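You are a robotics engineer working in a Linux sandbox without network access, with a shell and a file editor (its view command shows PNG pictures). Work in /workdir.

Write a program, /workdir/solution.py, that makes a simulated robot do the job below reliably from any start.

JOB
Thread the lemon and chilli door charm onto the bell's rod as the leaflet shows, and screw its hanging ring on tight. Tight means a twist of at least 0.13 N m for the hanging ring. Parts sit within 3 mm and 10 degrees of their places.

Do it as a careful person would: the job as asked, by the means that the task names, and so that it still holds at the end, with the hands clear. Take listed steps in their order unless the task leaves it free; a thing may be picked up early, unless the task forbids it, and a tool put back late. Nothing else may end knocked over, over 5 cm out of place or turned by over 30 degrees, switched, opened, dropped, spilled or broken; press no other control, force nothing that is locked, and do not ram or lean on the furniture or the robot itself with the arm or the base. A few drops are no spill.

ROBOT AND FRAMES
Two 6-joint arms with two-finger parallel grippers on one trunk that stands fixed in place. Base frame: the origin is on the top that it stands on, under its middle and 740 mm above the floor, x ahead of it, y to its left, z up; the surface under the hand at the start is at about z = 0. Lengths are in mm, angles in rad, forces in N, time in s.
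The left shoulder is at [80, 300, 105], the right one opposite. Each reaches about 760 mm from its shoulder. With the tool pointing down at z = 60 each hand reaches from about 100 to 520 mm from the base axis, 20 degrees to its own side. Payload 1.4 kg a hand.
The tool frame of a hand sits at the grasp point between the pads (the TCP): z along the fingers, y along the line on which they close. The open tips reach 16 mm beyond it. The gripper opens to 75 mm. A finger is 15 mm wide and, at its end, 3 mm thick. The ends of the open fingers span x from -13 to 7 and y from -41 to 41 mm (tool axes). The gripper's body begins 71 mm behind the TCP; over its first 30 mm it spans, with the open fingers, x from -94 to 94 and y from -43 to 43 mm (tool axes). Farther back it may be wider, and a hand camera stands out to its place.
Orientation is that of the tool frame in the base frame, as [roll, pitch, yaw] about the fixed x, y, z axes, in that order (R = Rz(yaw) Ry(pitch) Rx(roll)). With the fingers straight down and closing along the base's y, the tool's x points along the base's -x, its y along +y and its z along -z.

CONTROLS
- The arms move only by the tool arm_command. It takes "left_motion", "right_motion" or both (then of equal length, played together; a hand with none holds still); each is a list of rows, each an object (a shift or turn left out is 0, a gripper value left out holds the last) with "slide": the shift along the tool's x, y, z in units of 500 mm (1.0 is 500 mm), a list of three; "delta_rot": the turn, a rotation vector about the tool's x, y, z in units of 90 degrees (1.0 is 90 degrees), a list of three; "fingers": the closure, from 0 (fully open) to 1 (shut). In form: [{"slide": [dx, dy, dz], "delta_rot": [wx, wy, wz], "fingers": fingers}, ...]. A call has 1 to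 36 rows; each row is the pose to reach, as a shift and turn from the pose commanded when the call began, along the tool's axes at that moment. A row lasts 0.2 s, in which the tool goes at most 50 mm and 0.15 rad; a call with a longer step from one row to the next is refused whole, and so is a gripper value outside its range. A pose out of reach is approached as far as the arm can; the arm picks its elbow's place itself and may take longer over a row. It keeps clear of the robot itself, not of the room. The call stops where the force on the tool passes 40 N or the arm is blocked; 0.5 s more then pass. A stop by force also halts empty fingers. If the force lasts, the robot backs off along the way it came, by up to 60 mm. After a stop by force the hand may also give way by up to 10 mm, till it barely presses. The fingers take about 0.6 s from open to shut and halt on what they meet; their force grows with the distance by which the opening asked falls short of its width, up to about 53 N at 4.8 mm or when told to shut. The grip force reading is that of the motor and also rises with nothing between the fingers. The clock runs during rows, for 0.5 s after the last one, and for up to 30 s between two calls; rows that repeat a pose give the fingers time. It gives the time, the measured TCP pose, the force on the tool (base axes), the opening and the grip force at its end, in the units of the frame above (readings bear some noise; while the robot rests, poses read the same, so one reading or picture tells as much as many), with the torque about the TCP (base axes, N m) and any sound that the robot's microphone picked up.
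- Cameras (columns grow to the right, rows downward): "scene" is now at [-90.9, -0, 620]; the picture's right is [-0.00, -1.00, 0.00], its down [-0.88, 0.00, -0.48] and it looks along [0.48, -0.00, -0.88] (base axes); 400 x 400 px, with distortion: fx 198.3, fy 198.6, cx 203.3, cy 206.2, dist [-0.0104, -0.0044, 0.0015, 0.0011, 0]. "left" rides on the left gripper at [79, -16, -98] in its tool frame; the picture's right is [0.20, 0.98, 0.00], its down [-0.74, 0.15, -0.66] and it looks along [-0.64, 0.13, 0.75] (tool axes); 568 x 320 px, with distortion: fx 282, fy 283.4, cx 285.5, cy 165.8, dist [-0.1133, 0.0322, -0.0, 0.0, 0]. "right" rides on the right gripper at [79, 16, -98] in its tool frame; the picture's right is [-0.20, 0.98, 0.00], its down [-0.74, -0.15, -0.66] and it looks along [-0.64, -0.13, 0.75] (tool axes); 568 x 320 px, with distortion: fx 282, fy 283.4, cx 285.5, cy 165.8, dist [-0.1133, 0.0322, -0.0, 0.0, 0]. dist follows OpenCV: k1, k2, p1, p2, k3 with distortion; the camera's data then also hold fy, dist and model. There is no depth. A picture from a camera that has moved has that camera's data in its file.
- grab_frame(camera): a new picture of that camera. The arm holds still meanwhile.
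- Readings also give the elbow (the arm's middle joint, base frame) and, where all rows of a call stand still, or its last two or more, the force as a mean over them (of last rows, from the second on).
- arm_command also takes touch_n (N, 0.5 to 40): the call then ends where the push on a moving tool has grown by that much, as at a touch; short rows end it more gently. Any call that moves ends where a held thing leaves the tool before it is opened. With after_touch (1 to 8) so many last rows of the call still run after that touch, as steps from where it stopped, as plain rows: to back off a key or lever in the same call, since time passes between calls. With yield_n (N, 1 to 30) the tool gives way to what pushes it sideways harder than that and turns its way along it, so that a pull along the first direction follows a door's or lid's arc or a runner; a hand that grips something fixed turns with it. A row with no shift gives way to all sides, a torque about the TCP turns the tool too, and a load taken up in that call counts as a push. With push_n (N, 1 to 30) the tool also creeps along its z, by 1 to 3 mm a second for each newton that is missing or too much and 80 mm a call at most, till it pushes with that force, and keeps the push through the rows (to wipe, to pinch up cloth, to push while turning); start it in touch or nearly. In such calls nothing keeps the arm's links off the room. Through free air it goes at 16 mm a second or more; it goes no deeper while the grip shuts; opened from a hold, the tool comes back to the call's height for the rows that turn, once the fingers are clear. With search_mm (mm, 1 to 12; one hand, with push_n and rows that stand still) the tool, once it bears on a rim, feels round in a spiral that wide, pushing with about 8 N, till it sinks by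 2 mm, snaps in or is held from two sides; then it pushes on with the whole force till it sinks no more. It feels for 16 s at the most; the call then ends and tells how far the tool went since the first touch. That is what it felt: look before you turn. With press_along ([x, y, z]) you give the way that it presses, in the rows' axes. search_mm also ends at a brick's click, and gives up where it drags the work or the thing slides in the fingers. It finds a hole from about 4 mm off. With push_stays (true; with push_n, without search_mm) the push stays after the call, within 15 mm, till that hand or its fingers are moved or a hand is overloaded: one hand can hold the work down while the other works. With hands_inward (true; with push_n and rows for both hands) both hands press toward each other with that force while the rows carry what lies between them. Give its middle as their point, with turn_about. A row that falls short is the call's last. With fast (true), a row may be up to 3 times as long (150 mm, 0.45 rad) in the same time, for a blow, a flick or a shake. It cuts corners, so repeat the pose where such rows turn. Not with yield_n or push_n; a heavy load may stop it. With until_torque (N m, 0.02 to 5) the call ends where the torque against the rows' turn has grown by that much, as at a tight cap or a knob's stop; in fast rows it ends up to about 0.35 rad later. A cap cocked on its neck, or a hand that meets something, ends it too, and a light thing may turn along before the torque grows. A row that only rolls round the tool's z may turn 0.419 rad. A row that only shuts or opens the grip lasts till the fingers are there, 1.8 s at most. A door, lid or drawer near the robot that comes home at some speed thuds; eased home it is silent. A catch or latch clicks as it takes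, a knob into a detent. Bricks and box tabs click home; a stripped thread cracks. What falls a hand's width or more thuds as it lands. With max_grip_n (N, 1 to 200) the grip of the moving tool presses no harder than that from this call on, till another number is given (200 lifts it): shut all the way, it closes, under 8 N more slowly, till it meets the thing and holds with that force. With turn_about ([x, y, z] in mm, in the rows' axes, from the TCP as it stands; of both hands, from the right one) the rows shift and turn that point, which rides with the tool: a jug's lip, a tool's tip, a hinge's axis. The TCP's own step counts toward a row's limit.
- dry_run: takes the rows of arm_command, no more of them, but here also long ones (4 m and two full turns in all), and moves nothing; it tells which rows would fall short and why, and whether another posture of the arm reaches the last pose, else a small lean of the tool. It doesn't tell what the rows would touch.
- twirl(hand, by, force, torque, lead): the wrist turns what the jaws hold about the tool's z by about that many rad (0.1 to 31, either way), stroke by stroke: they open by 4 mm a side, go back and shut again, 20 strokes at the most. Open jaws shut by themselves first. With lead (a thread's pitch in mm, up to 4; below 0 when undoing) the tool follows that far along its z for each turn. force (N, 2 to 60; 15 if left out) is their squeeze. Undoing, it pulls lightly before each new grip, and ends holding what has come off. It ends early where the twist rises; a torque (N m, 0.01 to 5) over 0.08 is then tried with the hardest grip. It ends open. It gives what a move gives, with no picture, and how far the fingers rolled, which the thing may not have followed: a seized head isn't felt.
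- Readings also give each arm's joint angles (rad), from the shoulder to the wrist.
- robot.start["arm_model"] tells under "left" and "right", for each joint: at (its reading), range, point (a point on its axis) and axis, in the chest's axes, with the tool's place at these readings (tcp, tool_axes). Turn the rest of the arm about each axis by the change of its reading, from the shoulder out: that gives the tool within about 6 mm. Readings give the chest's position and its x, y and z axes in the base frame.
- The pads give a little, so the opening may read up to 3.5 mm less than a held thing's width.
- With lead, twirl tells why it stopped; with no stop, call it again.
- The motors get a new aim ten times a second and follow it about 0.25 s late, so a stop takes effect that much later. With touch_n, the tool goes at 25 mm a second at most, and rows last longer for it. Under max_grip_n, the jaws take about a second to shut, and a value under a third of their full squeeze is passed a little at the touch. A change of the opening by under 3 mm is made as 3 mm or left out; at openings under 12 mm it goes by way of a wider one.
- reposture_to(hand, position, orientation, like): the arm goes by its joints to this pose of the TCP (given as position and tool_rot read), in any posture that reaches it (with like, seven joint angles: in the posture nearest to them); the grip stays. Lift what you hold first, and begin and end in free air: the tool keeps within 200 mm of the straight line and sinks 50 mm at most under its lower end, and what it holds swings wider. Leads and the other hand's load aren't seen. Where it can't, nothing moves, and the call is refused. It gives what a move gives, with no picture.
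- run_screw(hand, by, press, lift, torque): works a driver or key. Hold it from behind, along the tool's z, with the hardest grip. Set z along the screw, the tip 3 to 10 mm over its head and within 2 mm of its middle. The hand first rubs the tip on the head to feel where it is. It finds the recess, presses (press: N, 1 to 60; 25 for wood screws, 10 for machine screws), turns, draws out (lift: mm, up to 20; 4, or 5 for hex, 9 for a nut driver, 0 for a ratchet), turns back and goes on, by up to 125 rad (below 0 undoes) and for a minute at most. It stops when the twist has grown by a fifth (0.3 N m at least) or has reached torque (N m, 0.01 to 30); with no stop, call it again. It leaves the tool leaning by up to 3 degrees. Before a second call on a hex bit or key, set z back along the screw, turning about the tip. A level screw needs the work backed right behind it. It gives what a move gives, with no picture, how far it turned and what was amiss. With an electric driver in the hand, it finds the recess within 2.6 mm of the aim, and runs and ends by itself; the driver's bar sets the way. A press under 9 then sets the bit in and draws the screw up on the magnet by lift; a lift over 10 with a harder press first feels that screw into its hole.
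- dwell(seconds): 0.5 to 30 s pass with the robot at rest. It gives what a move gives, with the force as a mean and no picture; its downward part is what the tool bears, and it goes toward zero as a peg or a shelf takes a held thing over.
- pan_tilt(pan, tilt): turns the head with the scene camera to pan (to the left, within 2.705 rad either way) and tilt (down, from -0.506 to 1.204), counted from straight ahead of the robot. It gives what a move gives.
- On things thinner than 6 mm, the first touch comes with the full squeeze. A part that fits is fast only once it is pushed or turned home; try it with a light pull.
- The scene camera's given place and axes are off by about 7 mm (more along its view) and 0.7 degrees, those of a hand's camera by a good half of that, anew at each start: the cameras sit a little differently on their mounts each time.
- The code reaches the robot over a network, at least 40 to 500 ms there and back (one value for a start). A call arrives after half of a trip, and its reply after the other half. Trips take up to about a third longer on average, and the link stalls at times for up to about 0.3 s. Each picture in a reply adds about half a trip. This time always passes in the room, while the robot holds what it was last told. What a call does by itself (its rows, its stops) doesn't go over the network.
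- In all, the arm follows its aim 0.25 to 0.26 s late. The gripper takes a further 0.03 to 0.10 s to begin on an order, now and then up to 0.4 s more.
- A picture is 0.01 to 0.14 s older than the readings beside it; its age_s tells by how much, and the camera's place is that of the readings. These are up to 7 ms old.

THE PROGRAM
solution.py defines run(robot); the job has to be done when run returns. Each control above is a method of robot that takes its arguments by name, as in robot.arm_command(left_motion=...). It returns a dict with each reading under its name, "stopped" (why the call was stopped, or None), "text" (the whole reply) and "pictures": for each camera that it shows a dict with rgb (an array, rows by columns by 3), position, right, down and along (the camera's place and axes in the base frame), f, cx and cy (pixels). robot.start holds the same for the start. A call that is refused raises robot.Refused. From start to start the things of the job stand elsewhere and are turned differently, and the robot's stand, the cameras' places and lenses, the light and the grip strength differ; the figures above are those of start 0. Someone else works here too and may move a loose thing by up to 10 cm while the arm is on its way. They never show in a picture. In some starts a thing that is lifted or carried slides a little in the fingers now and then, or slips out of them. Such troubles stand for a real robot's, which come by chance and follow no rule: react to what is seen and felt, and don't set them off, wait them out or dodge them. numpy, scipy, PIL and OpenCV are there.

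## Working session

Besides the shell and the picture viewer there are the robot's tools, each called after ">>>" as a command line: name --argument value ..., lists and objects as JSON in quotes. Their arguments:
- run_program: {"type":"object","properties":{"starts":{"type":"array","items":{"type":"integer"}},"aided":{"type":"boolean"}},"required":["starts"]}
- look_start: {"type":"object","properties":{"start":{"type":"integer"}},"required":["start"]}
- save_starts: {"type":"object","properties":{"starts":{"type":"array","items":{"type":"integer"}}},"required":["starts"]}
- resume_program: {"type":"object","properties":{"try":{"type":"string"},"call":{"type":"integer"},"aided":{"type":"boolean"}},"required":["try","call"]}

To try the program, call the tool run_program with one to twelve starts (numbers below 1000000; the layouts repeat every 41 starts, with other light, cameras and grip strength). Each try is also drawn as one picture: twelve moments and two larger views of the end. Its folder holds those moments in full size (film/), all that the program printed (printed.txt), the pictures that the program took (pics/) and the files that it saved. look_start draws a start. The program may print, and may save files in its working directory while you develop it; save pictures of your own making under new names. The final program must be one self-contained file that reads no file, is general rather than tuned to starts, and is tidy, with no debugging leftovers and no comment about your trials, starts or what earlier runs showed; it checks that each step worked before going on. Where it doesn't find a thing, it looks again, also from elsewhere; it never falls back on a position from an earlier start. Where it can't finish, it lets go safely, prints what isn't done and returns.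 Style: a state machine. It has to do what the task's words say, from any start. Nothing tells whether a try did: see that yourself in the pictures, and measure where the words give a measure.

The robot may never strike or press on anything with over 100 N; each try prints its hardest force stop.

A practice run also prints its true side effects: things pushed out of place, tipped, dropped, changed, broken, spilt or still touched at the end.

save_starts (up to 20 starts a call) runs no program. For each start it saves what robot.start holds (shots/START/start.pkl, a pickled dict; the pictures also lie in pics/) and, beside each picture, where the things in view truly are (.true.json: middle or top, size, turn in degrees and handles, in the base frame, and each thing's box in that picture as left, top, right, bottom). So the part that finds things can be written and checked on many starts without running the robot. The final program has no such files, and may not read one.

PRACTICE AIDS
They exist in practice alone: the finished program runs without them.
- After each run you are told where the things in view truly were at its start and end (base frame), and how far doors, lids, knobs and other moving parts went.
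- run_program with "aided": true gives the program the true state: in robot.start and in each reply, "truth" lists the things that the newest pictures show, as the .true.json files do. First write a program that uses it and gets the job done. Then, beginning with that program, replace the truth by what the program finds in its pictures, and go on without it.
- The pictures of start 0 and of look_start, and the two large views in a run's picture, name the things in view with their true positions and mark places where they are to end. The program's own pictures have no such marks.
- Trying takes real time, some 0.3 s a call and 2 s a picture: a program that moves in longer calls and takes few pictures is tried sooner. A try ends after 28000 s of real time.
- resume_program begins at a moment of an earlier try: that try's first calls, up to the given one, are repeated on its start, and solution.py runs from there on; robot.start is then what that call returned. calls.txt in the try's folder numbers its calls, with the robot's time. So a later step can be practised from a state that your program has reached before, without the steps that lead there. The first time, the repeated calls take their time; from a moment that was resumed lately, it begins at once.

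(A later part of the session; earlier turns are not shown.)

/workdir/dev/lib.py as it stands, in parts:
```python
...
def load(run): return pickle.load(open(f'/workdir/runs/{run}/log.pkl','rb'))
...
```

>>> run_program --starts '[42,60,79]' --aided true

```text
start 42: the program ran to its end; ended at 2460 s after 936 calls; force stops 0; side effects: none; picture: runs/028_start42/film.png
truly, at the start (base frame, mm): coal bead middle [340.0, 339.0, 18.0], turned -5.0 degrees; resin lemon middle [277.0, 304.0, 35.0], turned 74.0 degrees; resin chilli middle [242.0, -108.0, 11.0], turned -84.0 degrees; resin chilli middle [371.0, -109.0, 11.0], turned -95.0 degrees; resin chilli middle [173.0, -214.0, 7.0], turned -61.0 degrees; resin chilli middle [328.0, -109.0, 11.0], turned -86.0 degrees; resin chilli middle [410.0, -111.0, 11.0], turned 94.0 degrees; hanging ring middle [252.0, 211.0, 16.0], turned 88.0 degrees; lemon board middle [273.0, 294.0, 12.0], turned -92.0 degrees; chilli tray middle [326.0, -110.0, 6.0], turned -90.0 degrees; charm leaflet middle [604.0, 154.0, 133.0], turned -88.0 degrees; bell rod middle [286.0, 90.0, 114.0], turned -90.0 degrees; threading block middle [286.0, 90.0, 14.0], turned -90.0 degrees
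truly, at the end (base frame, mm): resin lemon middle [285.0, 90.0, 101.0], turned 85.0 degrees; resin chilli middle [288.0, 87.0, 133.0], turned -90.0 degrees; resin chilli middle [283.0, 94.0, 175.0], turned 94.0 degrees; resin chilli middle [288.0, 87.0, 161.0], turned -76.0 degrees; resin chilli middle [284.0, 94.0, 147.0], turned 80.0 degrees; resin chilli middle [287.0, 86.0, 189.0], turned -102.0 degrees; hanging ring middle [286.0, 90.0, 217.0], turned -45.0 degrees; lemon board middle [273.0, 294.0, 12.0], turned -92.0 degrees; bell rod middle [286.0, 90.0, 114.0], turned -88.0 degrees; chilli tray middle [326.0, -110.0, 6.0], turned -90.0 degrees; threading block middle [286.0, 91.0, 14.0], turned -90.0 degrees
illi 142 turn 1 | 196.0 91.0 0 [140, -25, 165, -39, 151] 152.0
   stroke [3.14] twist -0.07
   ring 196.1 gap 2.0 yaw -175 az -48 xy [288.2  90.6] chilli 144 turn 2 | 196.0 -178.0 0 [140, -25, 165, -39, 151] 152.0
   stroke [3.14] twist -0.06
 2261 #851 run_down FAILED 
RUN_DOWN: the ring bound before it was down
 2263 #852 recover [2s cpu 0] 
   ring 196.7 gap 2.9 yaw -85 az -25 xy [288.7  91. ] chilli 143 turn -1 | 197.0 -85.0 0 [141, -24, 165, -39, 151] 153.0
   stroke [-3.14] twist 0.03
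   ring 196.4 gap 0.4 yaw -177 az 45 xy [287.6  91.9] chilli 142 turn 0 | 196.0 -177.0 0 [140, -25, 165, -39, 151] 152.0
   stroke [-3.14] twist 0.09
   ring 196.4 gap 0.3 yaw 91 az 46 xy [287.2  91.8] chilli 142 turn -1 | 196.0 92.0 0 [140, -25, 165, -39, 150] 152.0
   stroke [-3.14] twist 0.04
   ring 196.4 gap 0.1 yaw 1 az 43 xy [287.6  91.7] chilli 141 turn -1 | 196.0 1.0 0 [139, -26, 164, -40, 150] 151.0
   stroke [-3.14] twist 0.14
   ring 196.1 gap 0.1 yaw -88 az 46 xy [287.5  91.9] chilli 138 turn -2 | 196.0 -87.0 0 [136, -29, 161, -43, 147] 149.0
   stroke [-3.14] twist 0.14
   ring 195.8 gap 0.4 yaw -178 az 43 xy [287.6  91.9] chilli 76 turn -62 | 196.0 -178.0 0 [75, -90, 100, -104, 86] 88.0
 2376 #898 run_down [113s cpu 6] 
   ring 195.9 gap 0.4 yaw -178 az 45 xy [287.4  92.4] chilli 76 turn 0 | 196.0 -178.0 0 [75, -90, 100, -104, 86] 88.0
   stroke [ -1.4  12.  200. ] twist 0.37
   ring 195.7 gap 0.3 yaw 104 az -35 xy [287.7  90.3] chilli 48 turn -29 | 196.0 103.0 0 [46, -118, 72, -132, 58] 60.0
 2395 #907 tighten [19s cpu 1] 
   ring 195.8 gap 0.3 yaw 104 az -34 xy [287.4  90.2] chilli 47 turn 0 | 196.0 103.0 0 [46, -118, 72, -132, 58] 60.0
   stroke [-2.61  0.5 ] twist 0.14
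   ring 195.4 gap 0.2 yaw 94 az -45 xy [288.7  90.2] chilli 38 turn -9 | 196.0 93.0 0 [36, -128, 62, -142, 48] 50.0
   ring 196.0 gap 0.3 yaw 93 az 47 xy [287.4  91.8] chilli 38 turn -1 | 196.0 93.0 0 [36, -128, 62, -142, 48] 50.0
   stroke [-2.45  0.5 ] twist 0.09
   ring 195.7 gap 0.3 yaw 6 az -45 xy [287.1  90.6] chilli -50 turn -88 | 196.0 5.0 0 [-52, 144, -26, 130, -40] -38.0
   ring 196.0 gap 0.7 yaw 6 az 0 xy [287.9  91.2] chilli -50 turn 0 | 196.0 5.0 0 [-52, 144, -26, 130, -40] -38.0
   stroke [-0.9  0.5] twist 0.13
   ring 196.1 gap 0.6 yaw -44 az -3 xy [287.8  90.6] chilli -100 turn -50 | 196.0 -45.0 0 [-102, 94, -76, 80, -90] -88.0
 2452 #934 square_up [57s cpu 4] 
The charm is threaded and its ring is tight.
 2460 #936 clear [8s cpu 0] 
calls 936 t 2460.0 real 3003 cpu 103

start 60: the program ran to its end; ended at 1771 s after 748 calls; force stops 0; side effects: none; picture: runs/028_start60/film.png
truly, at the start (base frame, mm): coal bead middle [265.0, 179.0, 18.0], turned 81.0 degrees; resin lemon middle [310.0, 270.0, 35.0], turned -99.0 degrees; resin chilli middle [192.0, -158.0, 11.0], turned -84.0 degrees; resin chilli middle [321.0, -159.0, 11.0], turned -95.0 degrees; resin chilli middle [231.0, -161.0, 11.0], turned 86.0 degrees; resin chilli middle [278.0, -159.0, 11.0], turned -86.0 degrees; resin chilli middle [360.0, -161.0, 11.0], turned 94.0 degrees; hanging ring middle [230.0, 296.0, 16.0], turned 89.0 degrees; lemon board middle [241.0, 250.0, 12.0], turned -95.0 degrees; chilli tray middle [276.0, -160.0, 6.0], turned -90.0 degrees; charm leaflet middle [550.0, 106.0, 133.0], turned -93.0 degrees; bell rod middle [236.0, 40.0, 114.0], turned -90.0 degrees; threading block middle [236.0, 40.0, 14.0], turned -90.0 degrees
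truly, at the end (base frame, mm): resin lemon middle [232.0, 36.0, 101.0], turned 38.0 degrees; resin chilli middle [234.0, 41.0, 133.0], turned 51.0 degrees; resin chilli middle [232.0, 33.0, 175.0], turned -124.0 degrees; resin chilli middle [232.0, 41.0, 161.0], turned 66.0 degrees; resin chilli middle [231.0, 33.0, 147.0], turned -139.0 degrees; resin chilli middle [234.0, 41.0, 189.0], turned 44.0 degrees; hanging ring middle [233.0, 36.0, 217.0], turned 77.0 degrees; lemon board middle [241.0, 250.0, 12.0], turned -95.0 degrees; chilli tray middle [276.0, -160.0, 6.0], turned -90.0 degrees
 az 46 xy [237.9  37.1] chilli -12 turn 2 | 196.0 18.0 0 [-14, 178, 7, 163, -7] -4.0
   stroke [-1.52  0.5 ] twist None
 1570 #661 square_up FAILED 
SQUARE_UP: the stroke was stopped: stopped in row 17 (right hand): the held thing left the tool; the commanded pose is now the measured one
 1576 #662 recover [5s cpu 0] 
   ring 196.3 gap 0.1 yaw -22 az 48 xy [236.9  36.6] chilli 2 turn 14 | 196.0 31.0 0 [-2, -170, 20, 175, 5] 8.0
   stroke [-1.55  0.5 ] twist 0.14
   ring 196.7 gap 1.0 yaw -163 az 0 xy [239.3  36.9] chilli -16 turn -18 | 196.0 18.0 0 [-15, 177, 7, 162, -8] -5.0
   ring 196.1 gap 0.7 yaw -162 az 45 xy [237.5  36.4] chilli -12 turn 4 | 196.0 18.0 0 [-15, 177, 7, 162, -8] -5.0
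   stroke [-1.48  0.5 ] twist 0.13
   ring 196.7 gap 1.0 yaw 22 az 0 xy [239.7  36.7] chilli -8 turn 4 | 196.0 23.0 0 [-10, -178, 12, 167, -3] 0.0
   ring 196.5 gap 0.7 yaw -13 az 50 xy [237.3  35.8] chilli -6 turn 2 | 196.0 23.0 0 [-10, -178, 12, 167, -3] 0.0
   stroke [-1.62  0.5 ] twist None
 1636 #691 square_up FAILED 
SQUARE_UP: the stroke was stopped: stopped in row 1 (right hand): the held thing left the tool; the commanded pose is now the measured one
 1638 #692 recover [2s cpu 0] 
   ring 196.8 gap 1.1 yaw -101 az -25 xy [239.   35.4] chilli -6 turn None | 196.0 77.0 0 [44, -124, 66, -139, 51] 54.0
 1659 #702 square_up FAILED 
SQUARE_UP: the ring and the top chilli don't show on the rod
 1662 #703 recover [3s cpu 0] 
   ring 196.6 gap 0.8 yaw -101 az -25 xy [238.9  35.8] chilli -6 turn None | 196.0 77.0 0 [44, -124, 66, -139, 51] 54.0
 1684 #713 square_up FAILED 
SQUARE_UP: the ring and the top chilli don't show on the rod
 1687 #714 recover [3s cpu 0] 
   ring 196.6 gap 0.9 yaw -101 az -25 xy [238.9  35.5] chilli -6 turn None | 196.0 77.0 0 [44, -124, 66, -139, 51] 54.0
 1711 #724 square_up FAILED 
SQUARE_UP: the ring and the top chilli don't show on the rod
 1714 #725 recover [4s cpu 0] 
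   ring 196.5 gap 0.8 yaw -101 az -25 xy [238.9  35.7] chilli -6 turn None | 196.0 77.0 0 [44, -124, 66, -139, 51] 54.0
 1736 #735 square_up FAILED 
SQUARE_UP: the ring and the top chilli don't show on the rod
 1740 #736 recover [3s cpu 0] 
   ring 196.5 gap 0.8 yaw -101 az -25 xy [239.3  35.7] chilli -6 turn None | 196.0 77.0 0 [44, -124, 66, -139, 51] 54.0
 1762 #746 square_up FAILED 
SQUARE_UP: the ring and the top chilli don't show on the rod
 1762 #746 give_up [0s cpu 0] 
Not done: the charm is turned askew
 1771 #748 clear [9s cpu 0] 
calls 748 t 1771.0 real 2134 cpu 125

start 79: the program ran to its end; ended at 2139 s after 802 calls; force stops 0; side effects: none; picture: runs/028_start79/film.png
truly, at the start (base frame, mm): coal bead middle [377.0, 185.0, 11.0], turned -45.0 degrees; resin lemon middle [281.0, 197.0, 35.0], turned 111.0 degrees; resin chilli middle [242.0, -158.0, 11.0], turned -84.0 degrees; resin chilli middle [371.0, -159.0, 11.0], turned -95.0 degrees; resin chilli middle [281.0, -161.0, 11.0], turned 86.0 degrees; resin chilli middle [328.0, -159.0, 11.0], turned -86.0 degrees; resin chilli middle [410.0, -161.0, 11.0], turned 94.0 degrees; hanging ring middle [221.0, 175.0, 16.0], turned 138.0 degrees; lemon board middle [276.0, 252.0, 12.0], turned -80.0 degrees; chilli tray middle [326.0, -160.0, 6.0], turned -90.0 degrees; bell rod middle [286.0, 40.0, 114.0], turned -90.0 degrees; threading block middle [286.0, 40.0, 14.0], turned -90.0 degrees; charm leaflet middle [610.0, -46.0, 133.0], turned -89.0 degrees
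truly, at the end (base frame, mm): resin lemon middle [289.0, 40.0, 101.0], turned 154.0 degrees; resin chilli middle [293.0, 42.0, 133.0], turned 5.0 degrees; resin chilli middle [285.0, 39.0, 147.0], turned 176.0 degrees; resin chilli middle [292.0, 43.0, 161.0], turned 20.0 degrees; resin chilli middle [286.0, 38.0, 175.0], turned -170.0 degrees; resin chilli middle [293.0, 41.0, 189.0], turned -6.0 degrees; hanging ring middle [290.0, 40.0, 217.0], turned 12.0 degrees; lemon board middle [276.0, 252.0, 12.0], turned -80.0 degrees; chilli tray middle [326.0, -160.0, 6.0], turned -90.0 degrees
 stopped in row 11 (right hand): the held thing left the tool; the commanded pose is now the measured one
 1863 #695 recover [4s cpu 0] 
   ring 196.1 gap 0.8 yaw -132 az 43 xy [290.4  41.1] chilli 32 turn 40 | 196.0 49.0 0 [31, -133, 56, -148, 41] 45.0
   stroke [-1.64  0.5 ] twist 0.23
   ring 195.6 gap 0.6 yaw 132 az 25 xy [291.7  39.9] chilli -10 turn -42 | 196.0 13.0 0 [-5, -169, 20, 176, 5] 8.0
   ring 195.7 gap 0.4 yaw 134 az 25 xy [291.5  39.9] chilli -12 turn -2 | 196.0 13.0 0 [-5, -169, 20, 176, 5] 8.0
   stroke [-1.6  0.5] twist 0.05
   ring 195.8 gap 0.7 yaw -167 az 25 xy [291.6  39.8] chilli -11 turn 1 | 196.0 13.0 0 [-5, -169, 20, 176, 5] 8.0
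   ring 195.6 gap 0.5 yaw -170 az 47 xy [291.2  40.7] chilli -8 turn 3 | 196.0 13.0 0 [-5, -169, 20, 176, 5] 8.0
   stroke [-1.59  0.5 ] twist None
 1954 #733 square_up FAILED 
SQUARE_UP: the stroke was stopped: stopped in row 12 (right hand): the held thing left the tool; the commanded pose is now the measured one
 1958 #734 recover [4s cpu 0] 
   ring 195.9 gap 0.6 yaw -133 az 44 xy [291.1  41.1] chilli 25 turn 33 | 196.0 47.0 0 [29, -136, 54, -150, 39] 42.0
   stroke [-1.63  0.5 ] twist 0.11
   ring 196.8 gap 1.5 yaw -150 az -25 xy [289.9  38.5] chilli 25 turn None | 196.0 13.0 0 [-5, -169, 21, 176, 6] 9.0
 1998 #751 square_up FAILED 
SQUARE_UP: the ring and the top chilli don't show on the rod
 2003 #752 recover [5s cpu 0] 
   ring 195.2 gap -0.2 yaw -64 az 25 xy [290.1  40.8] chilli -10 turn -35 | 196.0 13.0 0 [-5, -169, 21, 176, 6] 9.0
   stroke [-2.2  0.5] twist 0.14
   ring 195.4 gap -0.2 yaw 124 az 25 xy [290.3  40.7] chilli -11 turn -1 | 196.0 13.0 0 [-5, -169, 20, 176, 5] 8.0
   ring 195.9 gap 0.3 yaw 16 az 25 xy [292.1  39.8] chilli -11 turn 0 | 196.0 13.0 0 [-5, -169, 20, 176, 5] 8.0
   stroke [-1.58  0.5 ] twist None
 2082 #782 square_up FAILED 
SQUARE_UP: the stroke was stopped: stopped in row 18 (right hand): the held thing left the tool; the commanded pose is now the measured one
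 2088 #783 recover [6s cpu 0] 
   ring 195.5 gap 0.3 yaw 24 az 50 xy [292.   41.9] chilli 4 turn 14 | 196.0 25.0 0 [8, -157, 33, -171, 18] 21.0
   stroke [-1.59  0.5 ] twist 0.25
   ring 196.8 gap 1.7 yaw 31 az -25 xy [289.7  38.7] chilli 4 turn None | 196.0 12.0 0 [-6, -170, 20, 176, 5] 8.0
 2127 #800 square_up FAILED 
SQUARE_UP: the ring and the top chilli don't show on the rod
 2127 #800 give_up [0s cpu 0] 
Not done: the charm is turned askew
 2139 #802 clear [12s cpu 0] 
calls 802 t 2138.8 real 2498 cpu 133
```

```bash
cd /workdir; ls runs | tail -4
```

```text
027_start10
028_start42
028_start60
028_start79
```

```bash
cd /workdir && cut -c1-170 runs/028_start60/printed.txt | grep -v "^   sight" | awk '/square_up FAILED/{n++} n<2' | sed 's/  */ /g'
```

```text
 7 #4 survey [7s cpu 2] 
 93 #34 calibrate [86s cpu 6] [236.56 39.21 0. ] [ 0.2 -0. -0.1 0.9 1.9 -1.6] [ 0. 0.2 -0. -0.8 0.5 -0.9] board [242. 250. 0.] tray [ 280. -161. 0.] lea
 118 #41 find [25s cpu 2] coal [264. 180. 20.] err [-1.3 0.9 1.8] tilt 0/0 0.97 left az8 t35 r0 w23+16
 133 #48 pick [14s cpu 0] w 20.8 coal [230. 177. 80.] err [-3.4 -1.4 1.8] tilt 1/0
 150 #57 line_up [17s cpu 1] az-59 t36 r1 depth 100
 161 #61 thread [11s cpu 0] 
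 170 #64 check [9s cpu 0] coal [237. 41. 69.] err [1.4 1. 1.3] tilt 0/0 0.77 z 69.3 yaw 1.3 rod [236.0, 40.0, 114.0] y-90.0 t0
 185 #69 find [15s cpu 3] lemon [309. 271. 37.] err [-1. 1. 1.7] tilt 0/0 0.95 left az-53 t30 r-0 w45+16
 207 #78 pick [22s cpu 0] w 42.8 lemon [292. 293. 94.] err [-1.3 2.5 0.5] tilt 1/1
 224 #88 line_up [17s cpu 1] az-60 t30 r0 depth 105
 236 #92 thread [12s cpu 0] 
 245 #95 check [10s cpu 0] lemon [237. 41. 103.] err [0.2 1.1 1.7] tilt 0/0 0.94 z 102.7 yaw -0.8 rod [236.0, 40.0, 114.0] y-90.0 t0
 270 #104 find [24s cpu 3] green [ 190. -161. 10.] err [-1.8 -3.3 -0.7] tilt 6/0 yaw 2 0.91 right az98 t29 r6 w17+10
 288 #112 pick [19s cpu 0] w 16.6 green [ 199. -185. 71.] err [-0.6 -1.6 -1. ] tilt 6/1 yaw 2
 308 #122 line_up [20s cpu 2] az90 t30 r1 depth 90
 318 #126 thread [10s cpu 0] 
 330 #129 check [12s cpu 1] green [242. 36. 132.] err [ 3.6 0.2 -0.8] tilt 1/0 yaw 1 0.87 z 132.1 yaw -0.8 rod [236.0, 40.0, 114.0] y-90.0 t0
 342 #133 find [12s cpu 3] red c [ 277. -161. 10.] err [-1. -2.4 -1.2] tilt 0/0 yaw 3 0.90 right az97 t0 r-0 w17+16
 360 #141 pick [18s cpu 0] w 16.4 red c [ 277. -159. 71.] err [-0.6 -0.1 -0.3] tilt 2/1 yaw 1
 360 #141 line_up [0s cpu 0] 
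 372 #146 lay_down [12s cpu 0] 
 384 #150 find [12s cpu 2] red c [ 262. -325. 5.] err [-1.1 -3. -1.6] tilt 0/0 yaw 2 0.90 right az-74 t25 r0 w17+16
 403 #158 pick [19s cpu 0] w 16.2 red c [ 252. -302. 67.] err [-2.1 -0.5 -0.7] tilt 1/1 yaw 2
 425 #169 line_up [23s cpu 1] az81 t26 r1 depth 76
 435 #173 thread [9s cpu 0] 
 448 #177 check [14s cpu 1] red c [237. 42. 147.] err [ 1.7 -2.3 0.4] tilt 0/0 yaw 2 0.78 z 147.4 yaw 170.8 rod [236.0, 40.0, 114.0] y-90.0 t0
 461 #181 find [12s cpu 4] green [ 231. -164. 11.] err [-0.3 -2.5 0.2] tilt 7/0 yaw 2 0.86 right az-92 t-13 r-7 w17+16
 484 #189 pick [23s cpu 0] w 16.6 green [ 233. -171. 74.] err [-1.1 -0.1 1.8] tilt 9/2 yaw 1
 484 #189 line_up [0s cpu 0] 
 506 #196 lay_down [21s cpu 0] 
 517 #201 find [12s cpu 1] green [101. -44. 8.] err [-0.6 -0.6 1.4] tilt 0/0 yaw 2 0.88 left az-90 t25 r0 w17+16
 549 #211 pick [32s cpu 1] w 16.0 green [102. -21. 68.] err [ 1.5 -0.3 5.6] tilt 1/1 yaw 2
 567 #221 line_up [18s cpu 1] az-74 t25 r0 depth 62
 575 #225 thread [8s cpu 0] 
 587 #228 check [12s cpu 0] green [242. 37. 162.] err [2.7 0.4 1.3] tilt 0/0 yaw 1 0.83 z 162.3 yaw 15.1 rod [236.0, 40.0, 114.0] y-90.0 t0
 604 #233 find [17s cpu 4] red c [ 316. -161. 9.] err [-4.6 -2.4 -2. ] tilt 0/0 yaw 3 0.87 right az-92 t-15 r0 w17+16
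 626 #241 pick [21s cpu 0] w 16.2 red c [ 316. -171. 70.] err [-1.7 -1.3 -1.5] tilt 2/1 yaw 2
 626 #241 line_up [0s cpu 0] 
 647 #248 lay_down [22s cpu 1] 
 657 #252 find [10s cpu 1] red c [102. -34. 8.] err [0.1 1.4 1.4] tilt 0/0 yaw 2 0.88 left az-120 t25 r-0 w17+16
 689 #263 pick [32s cpu 1] w 16.2 red c [113. -18. 68.] err [ 1.4 -1.2 4.7] tilt 0/1 yaw 2
 709 #273 line_up [20s cpu 1] az-86 t24 r-2 depth 48
 716 #277 thread [7s cpu 0] 
 727 #280 check [11s cpu 0] red c [236. 43. 176.] err [2.1 0.3 1.4] tilt 0/0 yaw 1 0.84 z 176.4 yaw -174.6 rod [236.0, 40.0, 114.0] y-90.0 t0
 744 #285 find [18s cpu 1] green [ 358. -164. 9.] err [-2.4 -2.8 -2.1] tilt 0/0 yaw 2 0.89 right az-84 t25 r0 w17+16
 768 #294 pick [24s cpu 0] w 16.2 green [ 356. -148. 70.] err [-1.3 -0.4 -1.6] tilt 15/15 yaw 3
 793 #305 line_up [25s cpu 1] az82 t25 r0 depth 34
 799 #309 thread [6s cpu 0] 
 811 #312 check [12s cpu 1] green [241. 34. 191.] err [ 4. -2.6 2. ] tilt 1/0 yaw 0 0.80 z 191.0 yaw -7.7 rod [236.0, 40.0, 114.0] y-90.0 t0
 832 #318 find [21s cpu 4] hangi [226. 297. 17.] err [-3.6 1.3 0.8] tilt 100/100 yaw -1 0.82 left az-2 t-5 r-0 w30+16
 852 #326 pick [20s cpu 0] w 28.3 hangi [232. 298. 76.] err [-1.9 1.2 -0.5] tilt 102/100 yaw 177
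 878 #340 line_up [26s cpu 1] az-58 t95 r4 depth 17
 884 #344 thread [5s cpu 0] 
 894 #347 check [11s cpu 0] hangi [240. 39. 222.] err [ 4.4 -1.3 0.8] tilt 1/0 yaw -179 0.99 z 207.2 yaw -60.4 rod [236.0, 40.0, 114.0] y-90.0 t0
 ring 200.0 gap 3.4 yaw -151 az -32 xy [240.4 37.3] chilli -97 turn 1 | 199.0 29.0 0 [-98, 95, -76, 79, -92] -90.0
 stroke [-3.14] twist 0.08
 ring 199.7 gap 2.8 yaw -159 az 44 xy [239.2 38. ] chilli -97 turn 0 | 199.0 17.0 0 [-98, 94, -77, 79, -92] -90.0
 stroke [-3.14] twist 0.13
 ring 199.7 gap 3.3 yaw 108 az 51 xy [239.3 37.8] chilli -98 turn -1 | 199.0 -72.0 0 [-100, 92, -79, 77, -94] -92.0
 stroke [-3.14] twist 0.09
 ring 199.4 gap 2.7 yaw 20 az 41 xy [240.2 38.2] chilli -99 turn -1 | 199.0 -163.0 0 [-100, 92, -79, 76, -94] -93.0
 stroke [-3.14] twist 0.03
 ring 199.9 gap 2.9 yaw -67 az -37 xy [240.1 37.5] chilli -99 turn 0 | 198.0 112.0 0 [-101, 92, -79, 76, -94] -93.0
 stroke [-3.14] twist 0.05
 ring 198.9 gap 2.5 yaw -158 az 45 xy [239.9 38.3] chilli -99 turn 0 | 198.0 17.0 0 [-101, 92, -79, 76, -95] -93.0
 stroke [-3.14] twist 0.17
 ring 199.2 gap 2.7 yaw 107 az 50 xy [240.2 37.7] chilli -99 turn 0 | 198.0 -72.0 0 [-101, 91, -79, 76, -95] -93.0
 stroke [-3.14] twist 0.12
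 ring 198.6 gap 1.9 yaw 20 az 40 xy [240.4 38.2] chilli -99 turn 0 | 198.0 -163.0 0 [-101, 91, -80, 76, -95] -93.0
 stroke [-3.14] twist 0.04
 ring 198.9 gap 2.1 yaw -66 az -36 xy [240.1 37.5] chilli -100 turn 0 | 198.0 113.0 0 [-101, 91, -80, 75, -95] -93.0
 stroke [-3.14] twist 0.07
 ring 198.8 gap 2.2 yaw -76 az 44 xy [239.9 37.8] chilli -99 turn 0 | 198.0 104.0 0 [-101, 91, -80, 75, -95] -93.0
 stroke [-3.14] twist 0.11
 ring 198.2 gap 1.8 yaw -160 az 43 xy [240.2 38.1] chilli -100 turn 0 | 197.0 17.0 0 [-101, 91, -80, 75, -95] -93.0
 stroke [-3.14] twist 0.09
 ring 198.2 gap 1.8 yaw 109 az 49 xy [240. 38.] chilli -100 turn 0 | 197.0 -71.0 0 [-102, 90, -80, 75, -96] -93.0
 stroke [-3.14] twist 0.09
 ring 198.0 gap 1.2 yaw 21 az 42 xy [239.8 38.3] chilli -100 turn 0 | 197.0 -163.0 0 [-102, 90, -81, 75, -96] -94.0
 stroke [-3.14] twist 0.08
 ring 197.8 gap 1.7 yaw -70 az 51 xy [240.1 37.7] chilli -100 turn 0 | 197.0 111.0 0 [-102, 90, -81, 75, -96] -94.0
 stroke [-3.14] twist 0.0
 ring 197.3 gap 0.9 yaw -160 az 42 xy [240.4 38.1] chilli -101 turn 0 | 197.0 17.0 0 [-102, 90, -81, 74, -96] -94.0
 stroke [-3.14] twist 0.08
 ring 197.0 gap 1.0 yaw 110 az 51 xy [239.6 37.9] chilli -100 turn 0 | 196.0 -69.0 0 [-102, 90, -81, 74, -97] -94.0
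 stroke [-3.14] twist 0.01
 ring 197.0 gap 0.5 yaw 20 az 42 xy [239.6 38.1] chilli -101 turn -1 | 196.0 -163.0 0 [-102, 89, -81, 74, -97] -95.0
 stroke [-3.14] twist 0.14
 ring 197.1 gap 1.0 yaw -71 az 51 xy [240.2 37.8] chilli -101 turn 0 | 196.0 110.0 0 [-103, 89, -82, 73, -97] -95.0
 stroke [-3.14] twist 0.17
 ring 196.9 gap 0.6 yaw -159 az 42 xy [240.1 38. ] chilli -104 turn -3 | 196.0 18.0 0 [-105, 87, -84, 71, -99] -96.0
 stroke [-3.14] twist None
 1195 #483 run_down FAILED 
RUN_DOWN: the stroke was stopped: stopped in row 11 (right hand): the held thing left the tool; the commanded pose is now the measured one
 1198 #484 recover [4s cpu 0] 
 ring 196.5 gap 0.3 yaw -163 az 49 xy [239.1 37.9] chilli -97 turn 6 | 196.0 14.0 0 [-99, 93, -78, 78, -93] -90.0
 stroke [-3.14] twist 0.3
 ring 196.9 gap 0.4 yaw 108 az 42 xy [239.8 37.9] chilli -149 turn -52 | 196.0 -71.0 0 [-151, 41, -130, 26, -144] -141.0
 1219 #495 run_down [20s cpu 1] 
 ring 196.7 gap 0.2 yaw 108 az 47 xy [239.4 38. ] chilli -148 turn 1 | 196.0 -71.0 0 [-151, 41, -130, 26, -144] -141.0
 stroke [ -1.4 12. 200. ] twist 0.46
 ring 197.0 gap 0.2 yaw 32 az 0 xy [239.1 38.8] chilli -178 turn -31 | 196.0 -148.0 0 [180, 12, -159, -3, -174] -170.0
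 1245 #507 tighten [26s cpu 1] 
 ring 196.9 gap 0.4 yaw 31 az 0 xy [239.7 38.1] chilli -179 turn -1 | 196.0 -148.0 0 [180, 12, -159, -3, -174] -170.0
 stroke [-4.93 0.5 ] twist 0.25
 ring 196.7 gap 0.4 yaw 18 az 0 xy [240.4 37.6] chilli 168 turn -13 | 196.0 -162.0 0 [166, -2, -173, -17, 173] 176.0
 ring 196.3 gap -0.0 yaw 20 az 46 xy [240.4 37.9] chilli 165 turn -4 | 196.0 -162.0 0 [166, -2, -173, -17, 173] 176.0
 stroke [-4.69 0.5 ] twist -0.07
 ring 196.7 gap 0.4 yaw -165 az 0 xy [238.7 38.8] chilli 166 turn 1 | 196.0 -164.0 0 [163, -5, -175, -20, 170] 173.0
 ring 196.4 gap -0.5 yaw -158 az 44 xy [237.9 38.2] chilli 155 turn -11 | 196.0 -164.0 0 [163, -5, -175, -20, 170] 173.0
 stroke [-4.65 0.5 ] twist None
 1301 #536 square_up FAILED 
SQUARE_UP: the stroke was stopped: stopped in row 13 (right hand): the held thing left the tool; the commanded pose is now the measured one
 1305 #537 recover [4s cpu 0] 
 ring 196.5 gap -0.6 yaw -151 az 50 xy [237.1 37.7] chilli 143 turn -12 | 196.0 -177.0 0 [151, -17, 172, -32, 158] 161.0
 stroke [-4.46 0.5 ] twist 0.14
 ring 196.8 gap 0.6 yaw -163 az 0 xy [239.3 37.6] chilli 169 turn 26 | 196.0 -163.0 0 [165, -3, -173, -18, 172] 175.0
 ring 196.5 gap 0.1 yaw -160 az 45 xy [238. 37.5] chilli 165 turn -3 | 196.0 -163.0 0 [165, -3, -173, -18, 172] 175.0
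 stroke [-4.7 0.5] twist None
```

```bash
cd /workdir/dev && cat > lg.py <<'E'
from d import *
import sys
run,a,b=sys.argv[1],int(sys.argv[2]),int(sys.argv[3]); base=int(sys.argv[4]) if len(sys.argv)>4 else 0
L=load(run)
for i,(n,k,x) in enumerate(L['log'],1+base):
    if a<=i<=b:
        if n!='arm_command': print(i,n,k); continue
        h='left' if 'left_motion' in k else 'right'; r=k[h+'_motion']
        print(i,h,len(r),'f',r[-1].get('fingers',''),'d',(np.array(r[-1].get('slide',[0,0,0]))*500).round(1),'p',x[h+'_position'],'w',x[h+'_width'],'g',x[h+'_gripper_force'],'F',x[h+'_wrist_force'],'T',x[h+'_wrist_torque'],(x['stopped'] or '')[:60],{a:v for a,v in x.items() if 'sound' in a or 'heard' in a} or '')
E
python lg.py 028_start60 468 497; python lg.py 028_start60 514 537;  cd ..; cut -c1-170 runs/028_start79/printed.txt | grep -v "^   sight" | grep -A14 " run_down \[" | sed 's/  */ /g' | head -40; ls runs/028_start60
```

```text
468 right 18 f  d [-4.9  7.6  7.5] p [233.0, 33.9, 236.8] w 28.3 g 21.9 F [-0.1, -4.7, -0.8] T [-0.04, 0.0, 0.1]  
469 right 2 f  d [-11.1   1.9  -3.9] p [234.7, 33.6, 237.2] w 28.3 g 21.6 F [0.2, 0.4, 1.1] T [-0.06, -0.03, -0.02]  
470 right 1 f 0.4 d [0 0 0] p [234.2, 33.9, 237.0] w 45.4 g 0.0 F [0.4, 0.0, 0.1] T [-0.01, -0.01, 0.04]  
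471 right 24 f  d [-5.  -6.8  3.4] p [241.8, 28.7, 238.5] w 45.4 g 0.0 F [-0.9, -1.3, -1.2] T [-0.04, -0.05, -0.05]  
472 grab_frame {'camera': 'right'}
473 right 1 f 1.0 d [0 0 0] p [242.0, 28.7, 238.1] w 4.6 g 55.7 F [-3.2, -1.6, -0.5] T [-0.01, 0.07, -0.02]  
474 right 2 f  d [10.2  1.3  3.1] p [242.5, 28.4, 237.6] w 5.0 g 24.0 F [-1.7, -1.5, 1.7] T [-0.02, -0.02, -0.07]  
475 right 20 f  d [-4.5  8.4  9.1] p [232.6, 33.9, 236.7] w 5.0 g 24.7 F [-0.2, -4.4, -0.3] T [-0.05, 0.13, 0.13]  
476 right 2 f  d [-11.1   1.9  -3.9] p [232.4, 34.5, 237.5] w 5.0 g 23.7 F [2.1, 3.9, 3.6] T [-0.03, 0.18, 0.12]  
477 right 1 f 0.4 d [0 0 0] p [233.2, 34.2, 237.2] w 44.9 g 0.2 F [-0.4, -0.6, 0.4] T [0.01, 0.06, 0.04]  
478 right 23 f  d [-4.1 -6.7  2.8] p [240.6, 28.6, 238.7] w 44.9 g 0.1 F [-1.4, -0.7, -1.7] T [-0.01, -0.02, -0.05]  
479 grab_frame {'camera': 'right'}
480 right 1 f 1.0 d [0 0 0] p [240.5, 28.7, 238.6] w 28.3 g 21.9 F [0.1, -0.4, 0.0] T [-0.01, 0.04, -0.03]  
481 right 2 f  d [11.7  1.9  3.5] p [241.0, 28.4, 237.8] w 28.3 g 22.0 F [1.8, 1.4, 5.4] T [-0.06, -0.01, -0.03]  
482 right 18 f  d [-4.9  7.5  7.4] p [231.0, 27.5, 227.1] w 8.4 g 21.4 F [-0.2, -0.7, 0.6] T [-0.02, -0.01, -0.11] stopped in row 11 (right hand): the held thing left the tool 
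483 right 1 f 0.4 d [0 0 0] p [231.5, 27.0, 227.0] w 45.1 g 0.1 F [0.6, 0.2, 0.4] T [-0.02, 0.01, -0.05]  
484 right 16 f  d [-31.5 -21.1 -34.5] p [245.2, 10.0, 273.3] w 45.1 g 0.2 F [-5.1, -3.4, -6.0] T [0.09, -0.04, 0.02]  
485 right 1 f 0.4 d [0 0 0] p [246.1, 9.6, 273.3] w 45.1 g 0.1 F [-1.4, -0.8, -1.4] T [-0.03, 0.03, -0.03]  
486 right 2 f  d [-0.3 -3.1 -0.1] p [249.1, 10.2, 273.3] w 45.1 g 0.2 F [-6.0, -1.1, -6.4] T [0.0, -0.06, -0.11]  
487 right 16 f  d [15.7 -0.8 37.6] p [242.8, 28.6, 236.0] w 45.1 g 0.1 F [0.6, 0.4, -0.2] T [0.05, -0.04, -0.02]  
488 grab_frame {'camera': 'right'}
489 right 1 f 1.0 d [0 0 0] p [242.7, 28.1, 237.4] w 28.3 g 21.8 F [-1.5, -0.8, 0.0] T [0.02, -0.03, 0.0]  
490 right 2 f  d [10.9  1.5  3.4] p [242.4, 27.9, 236.9] w 28.3 g 22.1 F [2.1, 2.1, 4.4] T [0.01, -0.06, 0.05]  
491 right 19 f  d [-4.5  8.2  8.7] p [233.2, 33.9, 235.8] w 28.3 g 22.2 F [0.5, -4.8, -0.2] T [-0.01, 0.01, 0.26]  
492 right 2 f  d [-11.1   1.9  -3.9] p [234.3, 34.2, 236.0] w 28.3 g 21.8 F [-0.5, -3.5, 0.2] T [0.02, -0.01, 0.13]  
493 right 1 f 0.4 d [0 0 0] p [234.5, 33.2, 235.6] w 45.4 g 0.0 F [-0.9, -1.6, -1.8] T [0.0, 0.06, 0.01]  
494 right 23 f  d [-4.1 -6.7  2.8] p [243.0, 27.7, 236.1] w 45.4 g 0.1 F [-0.6, 0.0, -0.2] T [-0.01, -0.04, -0.04]  
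495 grab_frame {'camera': 'right'}
496 right 12 f  d [-0.4 -0.6 -0.4] p [242.7, 27.3, 238.1] w 45.4 g 0.1 F [0.1, 0.9, 0.3] T [-0.02, -0.06, -0.04]  
497 grab_frame {'camera': 'right'}
514 right 1 f  d [ 2.7 -0.5  0.8] p [237.1, 32.3, 236.0] w 5.0 g 24.1 F [-1.1, -1.5, -0.7] T [0.1, 0.08, 0.02]  
515 right 3 f  d [-0.6  1.8  0.1] p [235.1, 33.7, 236.0] w 5.0 g 24.5 F [0.6, -5.1, 0.3] T [0.07, -0.02, 0.21]  
516 right 1 f  d [-2.2  0.4 -0.7] p [235.3, 34.3, 235.8] w 5.0 g 24.0 F [0.1, -0.2, -0.8] T [0.06, 0.09, 0.09]  
517 right 1 f 0.4 d [0 0 0] p [235.6, 34.3, 235.8] w 45.1 g 0.1 F [0.1, 1.2, -0.4] T [0.04, 0.04, 0.07]  
518 grab_frame {'camera': 'right'}
519 right 18 f  d [-0.9 -4.4  0.7] p [238.2, 29.2, 236.1] w 45.1 g 0.0 F [-0.1, 0.5, -0.7] T [0.01, -0.01, -0.02]  
520 grab_frame {'camera': 'right'}
521 right 18 f  d [-1.5 -4.6  0.3] p [242.8, 28.2, 236.9] w 45.1 g 0.1 F [-1.2, 0.8, -0.1] T [-0.03, 0.02, -0.02]  
522 grab_frame {'camera': 'right'}
523 right 1 f 1.0 d [0 0 0] p [243.3, 28.1, 236.0] w 28.3 g 21.8 F [-5.5, -2.2, 0.0] T [0.02, -0.11, -0.07]  
524 right 1 f  d [2.5 0.3 0.9] p [241.8, 28.6, 236.1] w 28.3 g 21.8 F [3.9, 1.6, 4.6] T [-0.06, 0.01, 0.03]  
525 right 19 f  d [-3.6  5.7  6.6] p [237.9, 34.0, 236.3] w 12.8 g 3.3 F [0.4, 1.6, 0.7] T [0.02, 0.0, -0.06]  
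526 right 1 f  d [-2.2  0.4 -0.7] p [237.9, 34.2, 236.5] w 5.2 g 21.3 F [-0.6, 1.1, 0.3] T [-0.04, -0.08, -0.03]  
527 right 1 f 0.4 d [0 0 0] p [238.4, 34.1, 236.5] w 45.1 g 0.0 F [-0.5, -0.4, 0.2] T [0.02, -0.02, 0.0]  
528 grab_frame {'camera': 'right'}
529 right 18 f  d [-1.3 -4.4  0.3] p [238.2, 29.4, 236.1] w 45.1 g 0.1 F [-1.2, -0.8, 0.2] T [-0.03, -0.07, 0.04]  
530 grab_frame {'camera': 'right'}
531 right 17 f  d [-1.4 -4.4  0.2] p [241.7, 27.9, 236.7] w 45.1 g 0.0 F [-1.3, -0.6, 0.5] T [0.0, -0.04, -0.02]  
532 grab_frame {'camera': 'right'}
533 right 1 f 1.0 d [0 0 0] p [241.4, 28.3, 236.3] w 28.3 g 21.8 F [-3.8, -2.4, -0.4] T [0.06, -0.06, 0.04]  
534 right 1 f  d [2.5 0.3 0.9] p [242.4, 27.8, 236.4] w 28.3 g 21.8 F [-6.4, -2.6, -0.3] T [0.05, -0.13, -0.06]  
535 right 18 f  d [-3.5  5.6  6.3] p [234.1, 31.7, 233.3] w 5.7 g 22.2 F [-0.2, 1.5, 0.7] T [-0.05, -0.03, -0.05] stopped in row 13 (right hand): the held thing left the tool 
536 right 1 f 0.4 d [0 0 0] p [233.3, 31.9, 233.4] w 44.5 g 0.1 F [-0.2, 0.2, 0.8] T [-0.01, 0.02, -0.03]  
537 right 19 f  d [-27.  -22.9 -30.1] p [247.8, 8.9, 273.2] w 44.5 g 0.1 F [-3.5, -1.0, -2.7] T [-0.03, -0.06, -0.01]  
 1524 #549 run_down [25s cpu 2] 
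 ring 195.8 gap -0.1 yaw 10 az 44 xy [287. 41.2] chilli 126 turn 0 | 196.0 -168.0 0 [125, -39, 150, -54, 135] 138.0
 stroke [-3.14] twist None
 1538 #555 tighten FAILED 
TIGHTEN: the stroke was stopped: stopped in row 15 (right hand): the held thing left the tool; the commanded pose is now the measured one
 1544 #556 recover [5s cpu 0] 
 ring 195.8 gap 0.1 yaw 6 az 44 xy [287.1 41.1] chilli 113 turn -13 | 196.0 -179.0 0 [112, -52, 137, -67, 122] 125.0
 stroke [-3.14] twist 0.05
 ring 195.7 gap 0.8 yaw -84 az 41 xy [288.8 41. ] chilli 27 turn -86 | 196.0 96.0 0 [28, -137, 53, -152, 38] 41.0
 1567 #567 run_down [23s cpu 1] 
 ring 196.0 gap 0.8 yaw -84 az 39 xy [288.2 40.8] chilli 27 turn 0 | 196.0 96.0 0 [28, -137, 53, -152, 38] 41.0
 stroke [ -1.4 12. 200. ] twist 0.32
 ring 195.6 gap 0.4 yaw -166 az 49 xy [287.6 40.9] chilli 0 turn -27 | 196.0 16.0 0 [-1, -165, 24, 180, 9] 12.0
 1589 #576 tighten [22s cpu 1] 
 ring 195.8 gap 0.4 yaw -166 az 48 xy [287.2 41. ] chilli -0 turn 0 | 196.0 16.0 0 [-1, -165, 24, 180, 9] 12.0
 stroke [-1.77 0.5 ] twist None
 1603 #582 square_up FAILED 
SQUARE_UP: the stroke was stopped: stopped in row 16 (right hand): the held thing left the tool; the commanded pose is now the measured one
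 1608 #583 recover [5s cpu 0] 
 ring 195.6 gap 0.6 yaw -150 az 47 xy [287.5 41. ] chilli 14 turn 14 | 196.0 31.0 0 [14, -150, 39, -165, 24] 27.0
 stroke [-1.77 0.5 ] twist 0.16
 ring 195.8 gap 0.9 yaw -169 az 25 xy [289.8 39.8] chilli -8 turn -22 | 196.0 12.0 0 [-5, -170, 20, 176, 5] 8.0
 ring 195.8 gap 0.8 yaw -171 az 44 xy [289.1 39.9] chilli -6 turn 2 | 196.0 12.0 0 [-5, -170, 20, 176, 5] 8.0
 stroke [-1.63 0.5 ] twist None
calls.txt
film
film.png
log.pkl
pics
printed.txt
sheet0.png
sheet1.png
sheet2.png
sheet3.png
sheet4.png
sheet5.png
sheet6.png
sheet7.png
solution.py
state_129.pkl
state_146.pkl
state_177.pkl
state_196.pkl
state_228.pkl
state_248.pkl
state_280.pkl
state_312.pkl
state_34.pkl
state_347.pkl
state_495.pkl
state_507.pkl
state_64.pkl
state_95.pkl
```

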